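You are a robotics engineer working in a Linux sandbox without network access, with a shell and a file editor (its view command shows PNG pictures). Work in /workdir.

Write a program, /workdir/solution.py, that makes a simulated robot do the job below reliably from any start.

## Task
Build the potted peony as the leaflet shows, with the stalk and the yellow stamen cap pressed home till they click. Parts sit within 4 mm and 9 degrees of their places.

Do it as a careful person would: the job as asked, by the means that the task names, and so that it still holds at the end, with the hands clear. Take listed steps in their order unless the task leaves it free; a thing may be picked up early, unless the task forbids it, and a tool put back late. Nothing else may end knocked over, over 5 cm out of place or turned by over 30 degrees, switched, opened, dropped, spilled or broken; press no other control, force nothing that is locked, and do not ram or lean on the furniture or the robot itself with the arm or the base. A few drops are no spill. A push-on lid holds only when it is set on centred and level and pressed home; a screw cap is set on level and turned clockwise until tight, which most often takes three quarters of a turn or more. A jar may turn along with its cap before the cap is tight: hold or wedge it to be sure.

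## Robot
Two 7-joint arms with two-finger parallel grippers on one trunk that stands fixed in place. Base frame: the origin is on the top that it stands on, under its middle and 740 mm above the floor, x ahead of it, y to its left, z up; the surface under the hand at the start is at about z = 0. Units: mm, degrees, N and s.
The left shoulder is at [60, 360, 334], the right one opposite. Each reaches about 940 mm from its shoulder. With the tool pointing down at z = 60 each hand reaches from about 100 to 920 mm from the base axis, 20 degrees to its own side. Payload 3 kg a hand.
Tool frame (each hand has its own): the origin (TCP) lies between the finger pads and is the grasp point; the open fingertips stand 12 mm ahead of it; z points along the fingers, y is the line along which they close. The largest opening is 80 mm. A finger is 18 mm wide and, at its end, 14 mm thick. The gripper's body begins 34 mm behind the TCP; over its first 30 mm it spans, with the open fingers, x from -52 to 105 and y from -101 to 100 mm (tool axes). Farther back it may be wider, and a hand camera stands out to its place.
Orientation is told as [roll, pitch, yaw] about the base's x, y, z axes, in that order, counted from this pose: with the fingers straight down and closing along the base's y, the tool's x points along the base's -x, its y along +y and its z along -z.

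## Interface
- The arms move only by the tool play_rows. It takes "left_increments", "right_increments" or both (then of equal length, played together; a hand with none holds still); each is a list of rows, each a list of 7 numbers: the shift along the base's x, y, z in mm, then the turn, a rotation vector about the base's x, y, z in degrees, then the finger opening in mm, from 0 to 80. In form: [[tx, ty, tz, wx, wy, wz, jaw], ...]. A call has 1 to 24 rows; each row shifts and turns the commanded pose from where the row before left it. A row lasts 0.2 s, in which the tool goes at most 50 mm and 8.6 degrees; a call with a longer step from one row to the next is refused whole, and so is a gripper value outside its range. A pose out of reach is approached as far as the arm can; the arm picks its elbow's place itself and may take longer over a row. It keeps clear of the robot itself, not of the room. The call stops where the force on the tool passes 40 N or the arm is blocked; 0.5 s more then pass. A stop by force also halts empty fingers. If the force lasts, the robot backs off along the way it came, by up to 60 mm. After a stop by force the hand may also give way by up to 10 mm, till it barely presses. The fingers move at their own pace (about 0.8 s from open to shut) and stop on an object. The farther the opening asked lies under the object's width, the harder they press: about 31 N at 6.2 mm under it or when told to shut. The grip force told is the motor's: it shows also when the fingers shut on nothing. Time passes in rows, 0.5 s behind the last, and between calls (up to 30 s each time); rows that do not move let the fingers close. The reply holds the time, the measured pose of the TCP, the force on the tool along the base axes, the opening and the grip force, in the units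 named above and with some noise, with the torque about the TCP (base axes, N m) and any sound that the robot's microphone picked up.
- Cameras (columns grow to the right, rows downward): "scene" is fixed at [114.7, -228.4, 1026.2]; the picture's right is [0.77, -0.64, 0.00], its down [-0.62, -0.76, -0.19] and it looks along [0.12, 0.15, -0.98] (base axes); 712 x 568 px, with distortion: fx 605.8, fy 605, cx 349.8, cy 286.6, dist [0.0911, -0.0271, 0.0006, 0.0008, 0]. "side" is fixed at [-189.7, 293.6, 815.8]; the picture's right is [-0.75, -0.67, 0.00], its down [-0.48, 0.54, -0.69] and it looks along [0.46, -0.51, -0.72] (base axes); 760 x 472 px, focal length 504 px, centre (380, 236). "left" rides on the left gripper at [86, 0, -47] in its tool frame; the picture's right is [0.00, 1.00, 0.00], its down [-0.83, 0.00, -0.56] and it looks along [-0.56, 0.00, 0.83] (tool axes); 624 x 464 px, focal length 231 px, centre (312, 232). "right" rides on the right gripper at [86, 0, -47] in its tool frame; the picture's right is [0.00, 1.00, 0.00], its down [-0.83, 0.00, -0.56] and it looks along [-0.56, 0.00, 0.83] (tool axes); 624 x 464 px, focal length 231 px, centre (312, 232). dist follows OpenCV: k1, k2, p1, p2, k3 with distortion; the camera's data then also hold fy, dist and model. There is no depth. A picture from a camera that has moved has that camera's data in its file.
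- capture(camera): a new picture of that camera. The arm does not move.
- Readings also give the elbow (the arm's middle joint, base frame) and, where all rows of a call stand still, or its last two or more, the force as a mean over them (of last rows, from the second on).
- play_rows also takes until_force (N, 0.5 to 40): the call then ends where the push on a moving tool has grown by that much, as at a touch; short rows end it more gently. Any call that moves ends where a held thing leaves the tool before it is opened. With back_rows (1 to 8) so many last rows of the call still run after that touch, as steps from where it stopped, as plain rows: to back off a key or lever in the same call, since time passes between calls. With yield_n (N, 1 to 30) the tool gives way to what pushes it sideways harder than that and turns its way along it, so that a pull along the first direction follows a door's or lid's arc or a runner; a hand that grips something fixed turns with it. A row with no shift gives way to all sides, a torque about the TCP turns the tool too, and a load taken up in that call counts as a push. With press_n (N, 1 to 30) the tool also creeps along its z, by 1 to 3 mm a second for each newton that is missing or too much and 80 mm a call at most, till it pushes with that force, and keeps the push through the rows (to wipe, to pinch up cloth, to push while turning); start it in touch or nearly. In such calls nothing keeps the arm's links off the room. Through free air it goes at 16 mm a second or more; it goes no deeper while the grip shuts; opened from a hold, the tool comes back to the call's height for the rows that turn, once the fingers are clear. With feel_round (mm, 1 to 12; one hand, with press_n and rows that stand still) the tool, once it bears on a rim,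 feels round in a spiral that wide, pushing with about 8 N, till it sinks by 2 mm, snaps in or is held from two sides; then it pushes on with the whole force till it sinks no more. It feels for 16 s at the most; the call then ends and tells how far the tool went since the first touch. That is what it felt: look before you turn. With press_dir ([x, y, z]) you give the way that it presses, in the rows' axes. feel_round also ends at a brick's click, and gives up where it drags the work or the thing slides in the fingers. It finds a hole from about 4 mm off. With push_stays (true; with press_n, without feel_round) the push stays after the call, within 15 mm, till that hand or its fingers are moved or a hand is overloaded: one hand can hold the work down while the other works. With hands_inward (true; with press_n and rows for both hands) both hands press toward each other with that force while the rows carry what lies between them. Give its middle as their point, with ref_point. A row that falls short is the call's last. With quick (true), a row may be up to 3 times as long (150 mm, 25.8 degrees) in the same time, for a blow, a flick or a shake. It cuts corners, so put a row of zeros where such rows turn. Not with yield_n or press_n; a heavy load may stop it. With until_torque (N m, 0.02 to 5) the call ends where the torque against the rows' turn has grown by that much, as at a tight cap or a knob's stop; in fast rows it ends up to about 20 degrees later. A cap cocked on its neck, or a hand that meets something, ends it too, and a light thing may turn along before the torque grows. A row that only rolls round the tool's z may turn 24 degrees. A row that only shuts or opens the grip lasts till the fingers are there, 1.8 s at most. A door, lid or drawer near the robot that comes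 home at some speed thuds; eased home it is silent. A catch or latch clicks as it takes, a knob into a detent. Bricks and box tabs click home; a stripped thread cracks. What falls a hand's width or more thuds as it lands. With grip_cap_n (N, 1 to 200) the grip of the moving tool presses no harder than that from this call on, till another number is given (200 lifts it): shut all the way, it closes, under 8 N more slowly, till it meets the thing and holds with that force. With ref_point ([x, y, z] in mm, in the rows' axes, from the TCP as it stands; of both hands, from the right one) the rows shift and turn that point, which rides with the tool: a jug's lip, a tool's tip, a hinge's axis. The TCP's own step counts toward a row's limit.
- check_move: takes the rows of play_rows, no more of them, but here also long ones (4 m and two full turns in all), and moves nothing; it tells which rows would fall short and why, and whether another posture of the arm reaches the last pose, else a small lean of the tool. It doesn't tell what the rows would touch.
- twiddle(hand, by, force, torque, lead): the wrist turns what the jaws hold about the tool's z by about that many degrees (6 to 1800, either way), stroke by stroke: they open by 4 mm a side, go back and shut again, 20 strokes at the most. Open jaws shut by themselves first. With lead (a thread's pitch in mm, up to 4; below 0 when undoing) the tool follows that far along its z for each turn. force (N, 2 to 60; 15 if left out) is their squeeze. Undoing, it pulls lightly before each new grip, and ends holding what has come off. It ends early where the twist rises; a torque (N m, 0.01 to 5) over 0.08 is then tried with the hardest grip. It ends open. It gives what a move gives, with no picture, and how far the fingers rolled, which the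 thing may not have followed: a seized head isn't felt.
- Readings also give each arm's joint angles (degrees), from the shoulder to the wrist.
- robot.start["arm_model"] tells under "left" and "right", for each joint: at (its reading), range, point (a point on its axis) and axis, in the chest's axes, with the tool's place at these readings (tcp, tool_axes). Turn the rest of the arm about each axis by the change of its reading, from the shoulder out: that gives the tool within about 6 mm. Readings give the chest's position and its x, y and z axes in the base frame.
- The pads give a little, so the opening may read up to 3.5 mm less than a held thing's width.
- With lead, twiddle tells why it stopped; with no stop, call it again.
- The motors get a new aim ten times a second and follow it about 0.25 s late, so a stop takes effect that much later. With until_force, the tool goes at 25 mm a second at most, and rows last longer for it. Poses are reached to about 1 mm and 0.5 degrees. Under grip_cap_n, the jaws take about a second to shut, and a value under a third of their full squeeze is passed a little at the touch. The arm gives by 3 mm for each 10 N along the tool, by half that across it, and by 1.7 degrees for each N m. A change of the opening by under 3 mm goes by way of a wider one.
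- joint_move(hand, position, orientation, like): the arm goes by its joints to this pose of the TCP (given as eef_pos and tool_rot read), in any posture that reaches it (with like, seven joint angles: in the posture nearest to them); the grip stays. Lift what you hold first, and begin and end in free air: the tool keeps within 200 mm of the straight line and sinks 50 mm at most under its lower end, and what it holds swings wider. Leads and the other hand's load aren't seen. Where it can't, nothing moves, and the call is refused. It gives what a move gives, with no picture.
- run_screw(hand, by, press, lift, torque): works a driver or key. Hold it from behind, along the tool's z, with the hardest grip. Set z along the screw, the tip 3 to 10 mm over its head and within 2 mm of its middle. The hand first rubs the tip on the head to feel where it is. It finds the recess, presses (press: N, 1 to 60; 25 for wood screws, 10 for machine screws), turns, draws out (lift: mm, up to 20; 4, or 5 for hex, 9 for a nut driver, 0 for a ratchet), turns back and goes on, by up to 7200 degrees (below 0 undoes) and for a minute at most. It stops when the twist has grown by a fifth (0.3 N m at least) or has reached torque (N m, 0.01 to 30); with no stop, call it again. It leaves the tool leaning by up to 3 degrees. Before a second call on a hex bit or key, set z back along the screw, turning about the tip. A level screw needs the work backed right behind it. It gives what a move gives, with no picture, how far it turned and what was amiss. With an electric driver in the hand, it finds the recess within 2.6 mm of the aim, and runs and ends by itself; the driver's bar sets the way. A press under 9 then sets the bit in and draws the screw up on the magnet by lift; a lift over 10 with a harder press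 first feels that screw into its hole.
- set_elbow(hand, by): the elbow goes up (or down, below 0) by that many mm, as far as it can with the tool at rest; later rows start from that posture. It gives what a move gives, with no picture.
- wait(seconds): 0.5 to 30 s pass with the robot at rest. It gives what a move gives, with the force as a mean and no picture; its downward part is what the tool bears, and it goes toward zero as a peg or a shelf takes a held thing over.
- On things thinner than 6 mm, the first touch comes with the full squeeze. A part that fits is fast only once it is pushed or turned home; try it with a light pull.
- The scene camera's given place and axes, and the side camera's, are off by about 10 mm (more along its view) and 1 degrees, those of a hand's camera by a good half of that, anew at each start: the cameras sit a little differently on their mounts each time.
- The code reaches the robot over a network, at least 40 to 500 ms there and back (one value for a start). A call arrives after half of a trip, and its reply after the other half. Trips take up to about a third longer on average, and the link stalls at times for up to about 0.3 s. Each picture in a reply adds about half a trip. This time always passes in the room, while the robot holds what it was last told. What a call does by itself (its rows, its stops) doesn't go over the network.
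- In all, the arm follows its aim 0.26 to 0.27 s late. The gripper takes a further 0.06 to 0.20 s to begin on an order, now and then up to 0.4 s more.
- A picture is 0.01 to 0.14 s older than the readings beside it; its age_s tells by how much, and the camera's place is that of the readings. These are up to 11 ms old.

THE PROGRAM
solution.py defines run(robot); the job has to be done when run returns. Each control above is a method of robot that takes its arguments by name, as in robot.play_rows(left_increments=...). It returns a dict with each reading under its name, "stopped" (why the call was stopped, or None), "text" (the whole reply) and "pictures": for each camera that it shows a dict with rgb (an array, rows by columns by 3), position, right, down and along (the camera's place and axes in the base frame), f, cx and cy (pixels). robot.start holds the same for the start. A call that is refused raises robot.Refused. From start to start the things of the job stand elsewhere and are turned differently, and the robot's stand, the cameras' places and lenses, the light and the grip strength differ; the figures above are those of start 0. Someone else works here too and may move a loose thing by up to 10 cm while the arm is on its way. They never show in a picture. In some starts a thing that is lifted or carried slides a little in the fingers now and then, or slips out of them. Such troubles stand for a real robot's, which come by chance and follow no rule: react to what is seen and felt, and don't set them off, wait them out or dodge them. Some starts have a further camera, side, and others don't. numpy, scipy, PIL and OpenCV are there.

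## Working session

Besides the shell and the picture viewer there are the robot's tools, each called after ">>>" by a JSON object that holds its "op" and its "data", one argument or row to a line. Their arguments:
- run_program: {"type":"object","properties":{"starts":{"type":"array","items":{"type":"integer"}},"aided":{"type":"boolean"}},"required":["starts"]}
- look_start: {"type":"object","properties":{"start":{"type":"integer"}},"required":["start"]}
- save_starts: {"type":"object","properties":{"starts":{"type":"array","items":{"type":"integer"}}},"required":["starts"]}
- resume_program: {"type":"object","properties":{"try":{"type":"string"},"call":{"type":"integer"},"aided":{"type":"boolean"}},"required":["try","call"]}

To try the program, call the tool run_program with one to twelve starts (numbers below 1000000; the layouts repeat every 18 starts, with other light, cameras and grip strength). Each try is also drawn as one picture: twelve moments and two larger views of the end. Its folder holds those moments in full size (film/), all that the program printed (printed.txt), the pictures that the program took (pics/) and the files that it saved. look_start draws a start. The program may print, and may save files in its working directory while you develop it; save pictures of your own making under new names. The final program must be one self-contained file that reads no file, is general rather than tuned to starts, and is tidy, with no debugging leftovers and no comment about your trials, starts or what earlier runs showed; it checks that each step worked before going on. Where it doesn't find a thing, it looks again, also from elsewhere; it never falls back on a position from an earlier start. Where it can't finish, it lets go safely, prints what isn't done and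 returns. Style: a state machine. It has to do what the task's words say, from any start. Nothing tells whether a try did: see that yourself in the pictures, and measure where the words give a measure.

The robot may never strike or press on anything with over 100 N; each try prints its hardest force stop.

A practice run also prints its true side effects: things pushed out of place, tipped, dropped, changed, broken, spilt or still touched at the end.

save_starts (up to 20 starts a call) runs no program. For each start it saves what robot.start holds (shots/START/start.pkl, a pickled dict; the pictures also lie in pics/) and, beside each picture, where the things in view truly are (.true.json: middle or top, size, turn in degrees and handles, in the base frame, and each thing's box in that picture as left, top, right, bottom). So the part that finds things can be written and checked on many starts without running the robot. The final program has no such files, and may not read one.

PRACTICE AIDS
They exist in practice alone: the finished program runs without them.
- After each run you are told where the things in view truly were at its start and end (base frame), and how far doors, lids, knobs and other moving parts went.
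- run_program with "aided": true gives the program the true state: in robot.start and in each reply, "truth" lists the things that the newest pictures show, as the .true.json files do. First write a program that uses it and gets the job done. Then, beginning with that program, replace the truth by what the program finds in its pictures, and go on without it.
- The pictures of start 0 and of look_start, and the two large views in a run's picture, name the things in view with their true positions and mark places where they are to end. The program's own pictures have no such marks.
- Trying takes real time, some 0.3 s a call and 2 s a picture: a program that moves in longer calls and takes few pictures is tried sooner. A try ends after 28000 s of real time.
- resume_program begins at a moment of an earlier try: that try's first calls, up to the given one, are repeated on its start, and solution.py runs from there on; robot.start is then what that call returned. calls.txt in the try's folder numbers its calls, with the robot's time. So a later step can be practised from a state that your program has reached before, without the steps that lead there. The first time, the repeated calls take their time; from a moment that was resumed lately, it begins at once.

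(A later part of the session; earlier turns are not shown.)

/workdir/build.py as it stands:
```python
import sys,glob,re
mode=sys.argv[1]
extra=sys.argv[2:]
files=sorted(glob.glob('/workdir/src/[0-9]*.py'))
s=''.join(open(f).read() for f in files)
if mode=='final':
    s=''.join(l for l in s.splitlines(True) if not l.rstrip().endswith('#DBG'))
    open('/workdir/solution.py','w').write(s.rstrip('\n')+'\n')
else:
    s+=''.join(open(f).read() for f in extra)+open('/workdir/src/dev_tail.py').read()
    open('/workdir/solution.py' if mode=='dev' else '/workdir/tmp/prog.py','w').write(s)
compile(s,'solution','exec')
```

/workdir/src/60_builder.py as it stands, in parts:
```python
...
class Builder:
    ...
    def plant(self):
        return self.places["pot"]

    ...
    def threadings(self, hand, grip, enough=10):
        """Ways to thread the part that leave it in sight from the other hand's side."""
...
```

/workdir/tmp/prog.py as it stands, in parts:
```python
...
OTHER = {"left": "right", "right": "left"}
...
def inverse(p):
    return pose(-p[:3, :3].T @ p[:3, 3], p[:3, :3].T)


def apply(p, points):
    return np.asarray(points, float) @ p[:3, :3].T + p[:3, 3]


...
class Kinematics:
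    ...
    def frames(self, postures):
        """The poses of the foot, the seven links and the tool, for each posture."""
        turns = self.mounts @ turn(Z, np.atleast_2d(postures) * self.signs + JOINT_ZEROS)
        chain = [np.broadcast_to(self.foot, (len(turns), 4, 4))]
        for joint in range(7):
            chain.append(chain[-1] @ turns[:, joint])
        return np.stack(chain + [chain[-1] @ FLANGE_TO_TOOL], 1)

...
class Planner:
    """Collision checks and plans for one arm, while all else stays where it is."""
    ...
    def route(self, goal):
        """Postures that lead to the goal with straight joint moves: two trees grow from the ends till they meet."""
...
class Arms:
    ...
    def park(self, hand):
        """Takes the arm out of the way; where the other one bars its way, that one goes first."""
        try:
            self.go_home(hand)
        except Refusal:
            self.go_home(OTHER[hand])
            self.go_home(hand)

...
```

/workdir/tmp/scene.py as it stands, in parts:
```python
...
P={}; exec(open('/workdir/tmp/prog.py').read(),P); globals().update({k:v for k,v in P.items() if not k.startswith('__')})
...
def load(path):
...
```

>>> {"op": "run_program", "data": {
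  "starts": [48,30]
}}

```text
start 48: the program ran to its end; ended at 218 s after 113 calls; force stops 0; side effects: none; picture: runs/029_start48/film.png
truly, at the start (base frame, mm): weighted pot middle [265.0, -97.0, 41.0], turned -169.0 degrees; large leaf spray middle [431.0, 80.0, 18.0], turned -90.0 degrees; stem sleeve middle [182.0, 55.0, 13.0], turned -170.0 degrees; small leaf spray middle [168.0, 172.0, 10.0], turned 58.0 degrees; stem sleeve middle [418.0, -90.0, 21.0], turned -113.0 degrees; calyx middle [293.0, 136.0, 15.0], turned -31.0 degrees; large petal ring middle [377.0, -251.0, 24.0], turned -76.0 degrees; medium petal ring middle [186.0, -341.0, 16.0], turned 88.0 degrees; small petal ring middle [208.0, -233.0, 16.0], turned 113.0 degrees; flower stalk middle [482.0, -351.0, 113.0], turned -90.0 degrees; stamen cap middle [434.0, -368.0, 18.0], turned -132.0 degrees; leaflet middle [626.0, -91.0, 133.0], turned -90.0 degrees; peony board middle [365.0, -100.0, 18.0], turned -90.0 degrees; teal t-shirt middle [493.0, -572.0, 26.0]; shirt basket middle [495.0, -580.0, 30.0], turned -90.0 degrees
truly, at the end (base frame, mm): weighted pot middle [265.0, -97.0, 41.0], turned -169.0 degrees; large leaf spray middle [431.0, 80.0, 18.0], turned -90.0 degrees; stem sleeve middle [182.0, 55.0, 13.0], turned -170.0 degrees; small leaf spray middle [168.0, 172.0, 10.0], turned 58.0 degrees; stem sleeve middle [418.0, -90.0, 21.0], turned -113.0 degrees; calyx middle [293.0, 136.0, 15.0], turned -31.0 degrees; large petal ring middle [377.0, -251.0, 24.0], turned -76.0 degrees; medium petal ring middle [273.0, -506.0, 16.0], turned -147.0 degrees; small petal ring middle [208.0, -233.0, 16.0], turned 113.0 degrees; flower stalk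 middle [482.0, -351.0, 113.0], turned -90.0 degrees; stamen cap middle [434.0, -368.0, 18.0], turned -132.0 degrees; folded teal t-shirt middle [450.0, 315.0, 31.0], turned -89.0 degrees; folded teal t-shirt middle [460.0, 319.0, 10.0], turned -91.0 degrees; teal t-shirt middle [493.0, -572.0, 26.0]; shirt basket middle [495.0, -580.0, 30.0], turned -90.0 degrees
  spot green 71.50 0.92 [430.  96.]
[88.9 c57]   spot pale 52.50 0.87 [ 378. -252.]
[88.9 c57]   spot green 52 0.87 [164. 160.]
[88.9 c57]   spot pink 42.75 0.93 [ 188. -338.]
[88.9 c57]   spot green 4 0.28 None
[88.9 c57]   spot pink 27.75 0.62 [ 206. -230.]
[88.9 c57]   spot green 26.60 0.86 [290. 138.]
[88.9 c57]   spot yellow 8 0.99 [ 434. -370.]
[88.9 c57]   spot green 7 0.95 [418. -90.]
[88.9 c57]   spot green 7 0.84 [182.  56.]
[88.9 c57] find ['medium petal ring'] left s2 cpu 38
[138.2 c68]   fit [19, 20] [1.05 1.05] [69. 69.] [144. 145. 145. 139.] [ 184.5 -340.2   -0.3] z[0.055 0.045 0.998]
[138.2 c68]   fit [19, 20] [-0.01  0.66] [57. 57.] [-13. -23.  -7.  -8.] [ 192.3 -326.8   35.9] z[-0.247 -0.053 -0.967]
[138.2 c68] pick ['medium petal ring'] right s3 cpu 43
[157.2 c76]   still at [0.68] [189] [0. 0. 0.]
[163.9 c80]    before [ 204.5 -370.2   30.4] z[-0.617  0.021 -0.786] [0.4, -0.6, -0.8] [0.02, 0.01, 0.02] 28.30
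[166.4 c82]    after [ 204.6 -369.7   32.5] z[-0.623  0.03  -0.782] [-0.1, 1.2, 7.1] [0.29, 0.17, -0.05] 11.60
[168.2 c84]    back [ 205.5 -369.4   34.5] z[-0.624  0.031 -0.78 ] [-1.3, 1.6, 4.5] [0.2, 0.2, 0.05] 11.00
[169.4 c85]    back [ 207.2 -369.2   36.1] z[-0.621  0.026 -0.784] [-0.5, 1.0, 2.3] [0.13, 0.11, 0.0] 10.90
[170.6 c86]    back [ 209.4 -369.5   37.9] z[-0.618  0.023 -0.786] [-0.1, 0.5, 1.6] [0.04, 0.06, 0.0] 10.50
[171.7 c87]    back [ 211.6 -370.1   40.1] z[-0.619  0.02  -0.786] [0.1, 0.2, 0.8] [-0.01, 0.02, 0.0] 10.30
[173.0 c88]    back [ 213.  -369.9   43.2] z[-0.617  0.021 -0.786] [-0.6, -0.1, 0.2] [-0.02, 0.03, -0.03] 10.50
[174.0 c89]    back [ 215.3 -369.5   45.7] z[-0.617  0.021 -0.786] [0.8, 0.6, -0.7] [0.01, 0.04, 0.02] 10.50
[174.0 c90]   shut 10.50 11 [11.33  0.62 15.16] 38.02
[177.0 c92] deliver ['medium petal ring'] right s4 cpu 44
[177.0 c92] move_aside ['medium petal ring'] right s5 cpu 44
[181.7 c94] refused right [  85.   36. -115.  140.   14.  114.  -37.] [ 43.   0. -60. 143.   6.  92. -19.]
[191.6 c99] refused right [ 49. -11. -25. 152.  59.  22.  54.] [102.  13. -52. 158. 118. -27. 110.]
[193.8 c101] refused right [ 66.   1. -28. 155.  87.  -3.  84.] [102.  13. -52. 158. 118. -27. 110.]
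[207.7 c109] next_part ['medium petal ring'] right s6 cpu 47
[207.7 c109] finish ['medium petal ring'] right s7 cpu 47
Not done: stalk, large leaf spray, lower sleeve, small leaf spray, upper sleeve, calyx, large petal ring, medium petal ring, small petal ring, stamen cap
[217.8 c113] cpu 45.69 pictures 23 MB 305

start 30: the program ran to its end; ended at 172 s after 100 calls; force stops 0; side effects: none; picture: runs/029_start30/film.png
truly, at the start (base frame, mm): weighted pot middle [265.0, -97.0, 41.0], turned -169.0 degrees; large leaf spray middle [431.0, 80.0, 18.0], turned -90.0 degrees; stem sleeve middle [182.0, 55.0, 13.0], turned -170.0 degrees; small leaf spray middle [168.0, 172.0, 10.0], turned 58.0 degrees; stem sleeve middle [418.0, -90.0, 21.0], turned -113.0 degrees; calyx middle [293.0, 136.0, 15.0], turned -31.0 degrees; large petal ring middle [377.0, -251.0, 24.0], turned -76.0 degrees; medium petal ring middle [186.0, -341.0, 16.0], turned 88.0 degrees; small petal ring middle [208.0, -233.0, 16.0], turned 113.0 degrees; flower stalk middle [482.0, -351.0, 113.0], turned -90.0 degrees; stamen cap middle [434.0, -368.0, 18.0], turned -132.0 degrees; leaflet middle [626.0, -91.0, 133.0], turned -90.0 degrees; peony board middle [365.0, -100.0, 18.0], turned -90.0 degrees; teal t-shirt middle [493.0, -572.0, 26.0]; shirt basket middle [495.0, -580.0, 30.0], turned -90.0 degrees
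truly, at the end (base frame, mm): weighted pot middle [265.0, -97.0, 41.0], turned -169.0 degrees; large leaf spray middle [431.0, 80.0, 18.0], turned -90.0 degrees; stem sleeve middle [182.0, 55.0, 13.0], turned -170.0 degrees; small leaf spray middle [168.0, 172.0, 10.0], turned 58.0 degrees; stem sleeve middle [418.0, -90.0, 21.0], turned -113.0 degrees; calyx middle [293.0, 136.0, 15.0], turned -31.0 degrees; large petal ring middle [377.0, -251.0, 24.0], turned -76.0 degrees; medium petal ring middle [265.0, -504.0, 16.0], turned 97.0 degrees; small petal ring middle [208.0, -233.0, 16.0], turned 113.0 degrees; flower stalk middle [482.0, -351.0, 113.0], turned -90.0 degrees; stamen cap middle [434.0, -368.0, 18.0], turned -132.0 degrees; folded teal t-shirt middle [450.0, 315.0, 31.0], turned -89.0 degrees; folded teal t-shirt middle [460.0, 319.0, 10.0], turned -91.0 degrees; teal t-shirt middle [493.0, -572.0, 26.0]; shirt basket middle [495.0, -580.0, 30.0], turned -90.0 degrees
 ['pot'] left s1 cpu 2
[8.8 c8] mat 0.34 [ 360. -105.    0.] z[0. 0. 1.] 1.00
[76.3 c60] calibration 6456 0.43 [-2.7  -0.86  3.52 -0.11  0.34  0.77  5.14  5.72 -6.74  0.79  0.12  1.18]
[76.3 c60] mat 0.44 [ 365. -100.    0.] z[0. 0. 1.] 0.00
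[76.3 c60]   spot green 44 0.87 [262. -96.]
[76.3 c60]   spot green 71.50 0.91 [430.  96.]
[76.3 c60]   spot pale 52.50 0.85 [ 378. -252.]
[76.3 c60]   spot green 52 0.85 [164. 160.]
[76.3 c60]   spot pink 42.75 0.91 [ 188. -338.]
[76.3 c60]   spot green 4 0.28 None
[76.3 c60]   spot pink 27.75 0.61 [ 208. -230.]
[76.3 c60]   spot green 26.60 0.86 [290. 138.]
[76.3 c60]   spot yellow 8 0.99 [ 434. -372.]
[76.3 c60]   spot green 7 0.96 [418. -90.]
[76.3 c60]   spot green 7 0.85 [182.  56.]
[76.3 c60] find ['medium petal ring'] left s2 cpu 39
[121.7 c69]   fit [19, 20] [1.1  1.07] [69. 69.] [166. 166. 165. 165.] [ 185.6 -339.9   -0.3] z[ 0.004 -0.006  1.   ]
[121.7 c69]   fit [19, 20] [0.1  0.76] [57. 57.] [-19.  -9.  -9.   8.] [ 189.8 -332.7   27.8] z[-0.424 -0.179 -0.888]
[121.7 c69] pick ['medium petal ring'] right s3 cpu 45
[136.5 c75]   still at [0.79] [177] [0. 0. 0.]
[141.6 c78]    before [ 204.3 -309.    29.1] z[-0.572 -0.05  -0.819] [0.7, -1.2, -0.4] [0.03, 0.0, 0.01] 28.10
[143.8 c80]    after [ 204.6 -309.4   31. ] z[-0.577 -0.062 -0.815] [-1.3, -0.7, 9.9] [-0.34, 0.15, -0.04] 13.80
[145.3 c82]    back [ 205.4 -309.6   33.2] z[-0.575 -0.061 -0.816] [-0.9, -1.0, 6.1] [-0.25, 0.11, -0.03] 13.40
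[146.2 c83]    back [ 208.1 -309.9   35.4] z[-0.573 -0.058 -0.817] [-0.4, -2.6, 2.8] [-0.13, 0.06, 0.03] 12.70
[147.1 c84]    back [ 209.7 -309.    38.4] z[-0.575 -0.055 -0.817] [-1.1, -0.4, 2.9] [-0.08, 0.06, 0.0] 11.40
[148.0 c85]    back [ 211.7 -308.5   40.5] z[-0.571 -0.053 -0.819] [0.4, 0.1, 0.1] [-0.02, -0.01, 0.02] 11.30
[148.9 c86]    back [ 212.6 -308.3   42.6] z[-0.573 -0.054 -0.818] [0.5, -0.6, 0.1] [-0.01, -0.02, 0.05] 11.30
[150.0 c87]    back [ 214.7 -308.1   45. ] z[-0.572 -0.055 -0.819] [0.2, 0.5, 0.3] [0.03, 0.02, -0.02] 11.30
[150.0 c88]   shut 11.30 11 [10.97  0.73 14.5 ] 35.05
[152.6 c90] deliver ['medium petal ring'] right s4 cpu 45
[152.6 c90] move_aside ['medium petal ring'] right s5 cpu 45
[161.4 c95] next_part ['medium petal ring'] right s6 cpu 47
[161.4 c95] finish ['medium petal ring'] right s7 cpu 47
Not done: stalk, large leaf spray, lower sleeve, small leaf spray, upper sleeve, calyx, large petal ring, medium petal ring, small petal ring, stamen cap
[171.8 c100] cpu 45.34 pictures 23 MB 304
```

```bash
cd /workdir; for f in $(grep -l "left the tool" runs/*/printed.txt); do grep -n "STOPPED.*left the tool" $f | while IFS=: read n rest; do pos=$(echo "$rest" | grep -o '\[(\[.*\],' ); kind=$(echo "$rest" | awk '{print $4}'); name=$(head -$n $f | grep -o "\['[a-z ]*'\]" | tail -1); st=$(head -$n $f | grep -E "^\[[0-9. c]*\] [a-z_]* \['" | tail -1 | awk '{print $3}'); fit=$(tail -n +$n $f | grep -m1 -B3 " pick \[" | grep " fit " | sed 's/.*\] \[\([^]]*\)\] z/[\1] z/' | tr '\n' ' '); echo "$(echo $f | cut -d/ -f2) $name $st $kind $pos => $fit"; done; done | cut -c1-220; ls runs | wc -l
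```

```text
014_start1   joint_move  => 
017_start17 ['upper sleeve'] carry joint_move  => [519.1 170.5  13.8] z[-0.98   0.199 -0.006] 
017_start9 ['upper sleeve'] carry joint_move  => [450.4 163.3  14.6] z[ 0.441 -0.897 -0.031] 
018_start18 ['small leaf spray'] carry joint_move [([270.3, 182.1, 77.6], => [311.5 128.4   8. ] z[-0.007  0.008  1.   ] 
018_start33 ['small leaf spray'] move_aside joint_move [([455.5, 246.9, 155.9], => [381.9 280.1   9.7] z[0.192 0.173 0.966] 
020_start5 ['large petal ring'] pick play_rows [([295.4, 150.0, 53.8], => [291.  140.2  15.5] z[-0.023  0.456  0.89 ] [294.8 149.7  39.9] z[-0.005  0.008 -1.   ] 
020_start5 ['large petal ring'] hand_over joint_move [([483.4, 80.9, 188.0], => [ 287.8 -192.4    7.6] z[ 0.012 -0.023  1.   ] [ 288.6 -191.5   26.1] z[ 0.151 -0.076 -0.986] 
020_start5 ['medium petal ring'] pick play_rows [([396.9, 5.9, 395.2], => 
021_start36 ['large leaf spray'] carry joint_move [([500.6, 85.0, 294.8], => [377.6  51.9  17.8] z[-0.556  0.495  0.668] [367.1  61.4  33.9] z[-0.018 -0.111 -0.994] 
021_start36 ['upper sleeve'] pick play_rows [([172.5, 57.5, 38.2], => [147.6  64.1   6.1] z[ 0.999 -0.023  0.024] 
022_start8 ['calyx'] pick joint_move [([429.5, 147.8, 149.7], => [ 286.8 -338.2   -0.7] z[ 0.001 -0.02   1.   ] 
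023_start42 ['stamen cap'] move_aside play_rows [([345.1, -124.1, 37.8], => [ 214.9 -225.1    6.5] z[0.269 0.962 0.057] 
025_start17 ['calyx'] carry joint_move [([344.7, 180.2, 98.0], => [339.8 154.8   6.9] z[-0.004  0.008  1.   ] [339.7 154.9  21.3] z[ 0.171 -0.1   -0.98 ] 
025_start17 ['calyx'] pick play_rows [([337.9, 157.0, 75.9], => [349.2 146.3   7.6] z[-0.008  0.011  1.   ] [349.6 146.3  20.5] z[ 0.205  0.08  -0.976] 
025_start9 ['calyx'] carry joint_move [([209.7, -66.7, 139.4], => [226.7  -0.1   7.3] z[0.047 0.012 0.999] [227.4   0.1  21.9] z[ 0.    -0.011 -1.   ] 
028_start54 ['medium petal ring'] carry joint_move [([268.4, 81.7, 259.1], => [165.9  91.1  19.4] z[-0.472  0.54   0.697] [157.7 101.7  35.6] z[ 0.122  0.001 -0.992] 
028_start54 ['medium petal ring'] hand_over joint_move [([491.9, 71.0, 244.5], => [427.1  49.5   7.6] z[-0.008 -0.002  1.   ] [426.7  49.5  23.9] z[ 0.181  0.041 -0.983] 
028_start54 ['small petal ring'] carry joint_move [([297.6, -12.4, 361.3], => [409.3 254.9  20.4] z[-0.263 -0.794  0.549] [401.9 239.3  39.7] z[-0.015  0.498 -0.867] 
028_start54 ['small petal ring'] pick play_rows [([402.3, 240.2, 39.1], => [401.9 254.1  13.3] z[0.017 0.055 0.998] [402.1 254.9  29.4] z[-0.023  0.018 -1.   ] 
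028_start69 ['stamen cap'] move_aside play_rows [([346.0, -246.4, 79.7], => [ 340.7 -272.2    4.1] z[0.249 0.558 0.792] 
028_start69 ['stamen cap'] carry joint_move [([473.0, -174.1, 152.6], => [ 357.7 -247.4    8. ] z[-0.005 -0.001  1.   ] 
75
```

```bash
cd /workdir; cat src/50_survey.py
```

```text
# ---------------------------------------------------------------------------------------------------- the overview

def table_grid(step, height):
    xs, ys = np.arange(-40, 760, step), np.arange(-620, 620, step)
    return np.stack(np.broadcast_arrays(xs[:, None], ys[None, :], float(height)), -1)


def middle_of(layers):
    """The median over the pictures that show a place; NaN where none does."""
    ordered, count = np.sort(layers, 0), np.isfinite(layers).sum(0)
    return np.take_along_axis(ordered, np.maximum(count - 1, 0)[None] // 2, 0)[0]


def chroma_at(picture, points):
    """The picture's chroma at the points; NaN where it does not show them."""
    return np.where(picture.shows(points)[..., None], sample(picture.chroma(), picture.project(points)), np.nan)


def find_mat(pictures):
    """The pose of the blue-grey mat's middle on the wooden table."""
    step = 2.5
    grid = table_grid(step, MAT_TOP)
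    blueness = np.clip(middle_of(np.array([chroma_at(p, grid) @ [-1, 1] for p in pictures])), -0.55, 0.1)
    blueness = np.nan_to_num(blueness - np.nanmean(blueness)).astype(np.float32)
    offsets = np.stack(np.broadcast_arrays(np.arange(-76, 77)[:, None], np.arange(-128, 129)[None, :], 0), -1) * step
    best = 0, None
    for yaw in np.arange(-6, 6.1, 1.0):
        beyond = (np.abs(apply(turn(Z, -yaw), offsets))[..., :2] - MAT_HALF).max(-1)
        kernel = (-np.clip(beyond / step, -1, 1) * (np.abs(beyond) < 15)).astype(np.float32)
        score = cv2.filter2D(blueness, -1, 2 * kernel / np.abs(kernel).sum(), borderType=cv2.BORDER_CONSTANT)
        if score.max() > best[0]:
            best = score.max(), pose(grid[np.unravel_index(score.argmax(), score.shape)] * [1, 1, 0]) @ turn(Z, yaw)
    dbg("mat", best[0], best[1], azimuth_of(best[1][:3, 0]))  #DBG
    if best[0] < 0.08:
        raise Setback("the mat is not to be seen")
    return best[1]


def overviews(eye, target, roll):
    """Views of the target from about this eye, with about this roll."""
    return [Option(abs(twist) / 3 + rise / 4 + lift / 4, [viewing_pose(eye + rise * Z, target, roll + twist, lift)])
            for twist in (0, -20, 20, -45, 45, -80, 80) for rise in (0, 50) for lift in (0, 20)]


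def first_views(hand):
    return overviews(np.array([400, 230 * SIDE[hand], 440]), np.array([310, 80 * SIDE[hand], 0]), 0)


# Eye and target for the left hand in the mat's frame, and the camera's roll; the right hand's are mirrored.
TABLE_VIEWS = [((-110, 210, 400), (-120, 230, 0), 0), ((-120, 50, 400), (-150, 50, 0), -25),
               ((70, 250, 400), (80, 250, 0), 25), ((60, 60, 400), (60, 60, 0), -20)]
LEAFLET_VIEWS = [((40, 90, 330), (230, 20, 130), 0), ((130, 0, 380), (210, 0, 100), -75),
                 ((60, 200, 340), (220, 40, 120), 80), ((150, 110, 390), (200, 30, 90), 150)]


def survey_views(hand, mat, views):
    mirror = np.array([1, SIDE[hand], 1])
    return [overviews(apply(mat, eye * mirror), apply(mat, target * mirror), roll * SIDE[hand])
            for eye, target, roll in views]


# Chroma less that of the mat, which takes out the cast of the camera and the light.
COLOURS = {"ground": [(0, 0), (0.23, -0.27), (0.1, -0.07), (-0.8, 0)], "green": [(-0.25, -0.57)], "pale": [(0.28, 0)],
           "pink": [(0.6, 0.14), (1.05, 0.22)], "yellow": [(0.27, -1.0)]}
MAP_STEP = 2.0
LEVEL = 2.5


def mat_chroma(pictures, mat):
    points = apply(mat, np.stack(np.meshgrid(*[np.arange(-h, h, 8) for h in MAT_HALF], [MAT_TOP]), -1).reshape(-1, 3))
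    return np.nanmedian([chroma_at(picture, points) for picture in pictures], (0, 1))


def colour_maps(pictures, casts, height, screens):
    """The table from above, in a plane at this height: how much of each colour each place has in most pictures."""
    grid, shares = table_grid(MAP_STEP, height), {colour: [] for colour in COLOURS}
    for picture in pictures:
        chroma = (chroma_at(picture, grid) - casts[picture.hand]).astype(np.float32)
        rays = grid[::3, ::3] - picture.eye
        hidden = free_ranges(picture.eye, unit(rays), screens) < np.linalg.norm(rays, axis=-1)
        hidden |= angle_between(rays, -Z) > 58
        chroma[cv2.resize(hidden.astype(np.uint8), chroma.shape[1::-1]) > 0] = np.nan
        nearness = {colour: sum(((chroma[..., 0] - red) ** 2 + (chroma[..., 1] - blue) ** 2 + 0.002) ** -2
                                for red, blue in samples) for colour, samples in COLOURS.items()}
        for colour in COLOURS:
            shares[colour].append(nearness[colour] / sum(nearness.values()))
    return {colour: np.nan_to_num(middle_of(np.array(layers))) for colour, layers in shares.items()}


def spot(kind, maps, taken):
    """Where, outside of the solids, the part's footprint stands out best: its pose on the table, or None."""
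    grid, share = table_grid(MAP_STEP, 20), maps[kind.colour].copy()
    marked = share > 0.02
    share[marked] *= Solids(taken).clearances(grid[marked][:, None], 0.0) > 1
    half = int(max(kind.radius, kind.length / 2) / MAP_STEP) + 12
    span = np.arange(-half, half + 1) * MAP_STEP
    offsets = np.stack(np.broadcast_arrays(span[:, None], span, 0.0), -1)
    best, margin = (0.45 if kind.radius > 40 else 0.28, None), 8 if kind.rolls else 4
    spins = np.arange(0, 360 / kind.shape.folds, 8.0) if kind.shape.folds else [0.0]
    for spin in np.arange(0, 180, 2.5) if kind is STALK else spins:
        beyond = kind.footprint(apply(turn(Z, -spin), offsets))
        inside, around = beyond < -1, (beyond > margin) & (beyond < margin + 8)
        score = cv2.filter2D(share, -1, inside / inside.sum() - around / around.sum(), borderType=cv2.BORDER_CONSTANT)
        if score.max() > best[0]:
            place = grid[np.unravel_index(score.argmax(), score.shape)]
            best = score.max(), pose((*place[:2], MAT_TOP / 2)) @ turn(Z, spin)
    dbg("  spot", kind.colour, kind.radius, best[0], best[1] if best[1] is None else best[1][:2, 3])  #DBG
    return best[1]


def on_its_side(kind, middle, azimuth):
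    return pose(middle) @ turn(Z, float(azimuth)) @ turn(Y, 90.0) @ pose(-kind.length / 2 * Z)


def at_rest(kind, found):
    """The measured pose made true to the mat or the table, where it lies about flat on one of them."""
    axis = found[:3, 2] * [1, 1, 0] if lies(found) else Z
    pivot = kind.length / 2 if lies(found) else kind.shape.core.points[0, 2]
    flat = with_axis(found @ pose(pivot * Z), axis) @ pose(-pivot * Z)
    bottom = flat[2, 3] - kind.radius * lies(found)
    ground = MAT_TOP * (bottom > MAT_TOP / 2)
    level = angle_between(found[:3, 2], axis) < (LEVEL if kind is POT else 4) and abs(bottom - ground) < 3
    return shifted(flat, (ground - bottom) * Z) if level else found


def resting_poses(kind, place):
    """Guesses at how a part seen there may rest: upright, leaning, or on its side."""
    x, y, _ = kind.middle(place)
    if kind is STALK:
        return [place] + [on_its_side(kind, (x, y, 10), azimuth_of(-place[:3, 2]))] * int(lies(place))
    upright = turned_about(pose((x, y, MAT_TOP / 2)), kind.shape.core.points[0, 2], leanings(12 if kind is POT else 48, 12))
    return list(upright) + [on_its_side(kind, (x, y, 12), azimuth) for azimuth in range(0, 360, 15)] * kind.rolls


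def locate(kind, pictures, place):
    """How the part that was seen at about this place lies in two close pictures, or None."""
    sides = [(kind.shape, resting_poses(kind, place))]
    if kind.underside:
        sides.append((kind.underside, pose((*kind.middle(place)[:2], kind.height + 3), DOWN) @ leanings(24, 12)))
    fits = [(shape, shape.fit(pictures, guesses, (15, 15, 9))) for shape, guesses in sides]
    fits = [(shape.merit(pictures, found), found) for shape, found in fits if found is not None]
    return max(fits, key=lambda fit: fit[0], default=(0, None))[1]


def way_round(pictures, cap):
    """The cap's outline fits end for end too: the picture that looks most onto an end tells if the dark bore is there."""
    picture = max(pictures, key=lambda p: abs(unit(p.eye - CAP.middle(cap)) @ cap[:3, 2]))
    both = [refine(CAP.shape.whole, pictures, place, 3) for place in (cap, end_for_end(cap, 17.2))]
    foot_first, top_first = sorted(both, key=lambda place: (picture.eye - CAP.middle(cap)) @ place[:3, 2])
    circles = [apply(foot_first, circle(radius, 0, 24)) for radius in (2.5, 6.2)]
    bore, face = [sample(np.float32(picture.rgb[..., 1]), picture.project(points[points[:, 2] > foot_first[2, 3] - 1]))
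                  for points in circles]
    dbg("  bore", np.percentile(bore, 70) / np.median(face))  #DBG
    return foot_first if np.percentile(bore, 70) < 0.75 * np.median(face) else top_first


# ---------------------------------------------------------------------------------------------------- close views

SWIVELS = np.array([turn(Z, float(roll)) @ turn(X, -float(lift)) for roll in range(0, 360, 30) for lift in (12, 28)])


def eyes_round(frame, elevations, ranges=(125, 165, 205)):
    """Places for the camera all round the frame's z, each with a cost."""
    middle = elevations[len(elevations) // 2]
    return [((distance - ranges[0]) / 4 + abs(elevation - middle) / 3, apply(frame, distance * heading(azimuth, elevation)))
            for azimuth in range(0, 360, 20) for elevation in elevations for distance in ranges]


def apart_from(pictures, centre, eyes):
    """The eyes from which the centre is seen across the ways that the pictures show it, the squarest cheapest."""
    for picture in pictures:
        angles = [angle_between(eye - centre, picture.eye - centre) for _, eye in eyes]
        eyes = [(cost + max(0, 55 - angle, angle - 120) / 1.5, eye) for (cost, eye), angle in zip(eyes, angles) if angle > 30]
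    return eyes


def seek_plant(pictures, plant, built):
    """Where the plant, built of these parts, may have been moved to: the pose that suits the pictures best."""
    top = PARTS[built[-1]]
    outline = POT.shape.whole + wall(40, 25, 45, 1.0)
    if top.colour != "green":
        outline = top.shape.whole.raised(seat_height(built[-1]), 0.8)
    if top is not POT:
        outline += stalk_tip(TIP_HEIGHT, TIP_HEIGHT - seat_height(list(PARTS)[len(built)]))
    steps = np.arange(-112, 113, 3.5)
    poses = np.array([shifted(plant, (x, y, 0)) for x in steps for y in steps if np.hypot(x, y) < 114])
    total, count = agreement(outline, pictures, poses, wide=True)
    best = np.argmax(total - 0.2 * count)
    dbg("  plant sought", total[best] / max(count[best], 1), count[best], poses[best])  #DBG
    moved = total[best] > 0.24 * count[best] + 10 and np.linalg.norm(poses[best] - plant) > 6
    return poses[best] if moved else plant


def line_is_free(eye, point, solids, from_point=12):
    reach = np.linalg.norm(eye - point)
    return solids.clearances(point + np.arange(from_point, reach, 4)[:, None] * unit(eye - point), 0.0) > 1.5


def views_from(eyes, marks):
    """Ways to look from the eyes with the marks above the fingers, and well below the picture's upper edge."""
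    options = []
    for cost, eye in eyes:
        cameras = with_axis(pose(eye, DOWN), np.mean(marks, 0) - eye) @ SWIVELS
        framed = ((marks - eye) @ cameras[:, :3, :3] @ (Y + Z) > 22).all(1)
        options += [Option(cost, [tool]) for tool in cameras[framed] @ inverse(LENS)]
    return options
```

```bash
cd /workdir; cat > tmp/w2.py <<'EOF'
import json,glob,numpy as np
np.set_printoptions(suppress=True,precision=0,linewidth=200)
out={}
for s in range(18):
    tr=[]
    for g in sorted(glob.glob(f'/workdir/shots/{s}/pics/*.true.json')):
        t=json.load(open(g))
        for x in (t if isinstance(t,list) else t['things']):
            if not any(y['name']==x['name'] and y['centre']==x['centre'] for y in tr): tr.append(x)
    m=np.array([t for t in tr if t['name']=='leaflet'][0]['centre'])-[260,0,0]; m[2]=0
    for t in tr:
        if t['name'] in('folded teal t-shirt','shirt basket'): out.setdefault((t['name'],t['centre'][2]>20),[]).append((np.array(t['centre'])-m)[:2].astype(int).tolist())
for k,v in out.items(): print(k,v)
EOF
python3 tmp/w2.py; python3 build.py lib; cat > tmp/w3.py <<'EOF'
import sys; sys.path.insert(0,'/workdir/tmp')
from scene import *
import glob,pickle,io,contextlib
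P['dbg']=lambda *a:None
files=[f for f in sorted(glob.glob('runs/02[138]_*/s*.pkl')) if pickle.load(open(f,'rb'))['state']=='carry']
rows=[]
for f in files[int(sys.argv[1])::4]:
    with contextlib.redirect_stdout(io.StringIO()): b=load(f)
    b.arms.park(OTHER[b.hand]); o=b.threadings(b.hand,b.grip)
    if not o: continue
    pl=Planner(b.arms,b.hand); r=pl.route(o[0].posture)
    if r is None: continue
    qs=np.concatenate([np.linspace(a,c,30) for a,c in zip([pl.now]+r,r)])
    p=pl.arm.frames(qs)[:,-1,:3,3]; d=np.r_[0,np.linalg.norm(np.diff(p,axis=0),axis=1)]; m=apply(inverse(b.mat),p)
    zones=dict(shirts=(m[:,1]>280)&(m[:,0]>-60),basket=(m[:,1]<-315)&(m[:,0]>-35),leaflet=m[:,0]>170,back=p[:,0]<80,plant=np.linalg.norm((p-b.plant[:3,3])[:,:2],axis=1)<70,high=p[:,2]>400)
    rows.append([d.sum(),np.linalg.norm(p[-1]-p[0]),np.abs(np.diff(qs,axis=0)).max(1).sum()]+[d[z].sum() for z in zones.values()])
rows=np.array(rows); print(len(rows),'len,straight,deg',list(zones),rows.mean(0).round(), np.percentile(rows[:,0],[50,75,90,97]))
EOF
export OMP_NUM_THREADS=1; python3 tmp/w3.py 0 & python3 tmp/w3.py 1; wait
```

```text
('shirt basket', True) [[130, -480], [130, -480], [130, -480], [130, -480], [127, -490], [130, -480], [130, -480], [130, -480], [130, -480], [129, -489], [130, -480], [130, -480], [130, -480], [130, -480]]
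('folded teal t-shirt', True) [[85, 415], [85, 415], [85, 415], [82, 405], [85, 415], [85, 415], [78, 403], [85, 415], [85, 415], [85, 415], [85, 415], [85, 415], [85, 415], [85, 415]]
('folded teal t-shirt', False) [[95, 419], [95, 420], [95, 420], [92, 410], [95, 420], [88, 407], [95, 420], [95, 420], [95, 419], [95, 420], [95, 420]]
64 len,straight,deg ['shirts', 'basket', 'leaflet', 'back', 'plant', 'high'] [587. 303. 125.  28.  18.  21.   1.  96.  58.] [ 573.82  744.74  887.93 1091.04]
64 len,straight,deg ['shirts', 'basket', 'leaflet', 'back', 'plant', 'high'] [583. 294. 129.  38.   7.  60.   0.  92.  60.] [ 559.99  721.78  955.36 1086.42]
```

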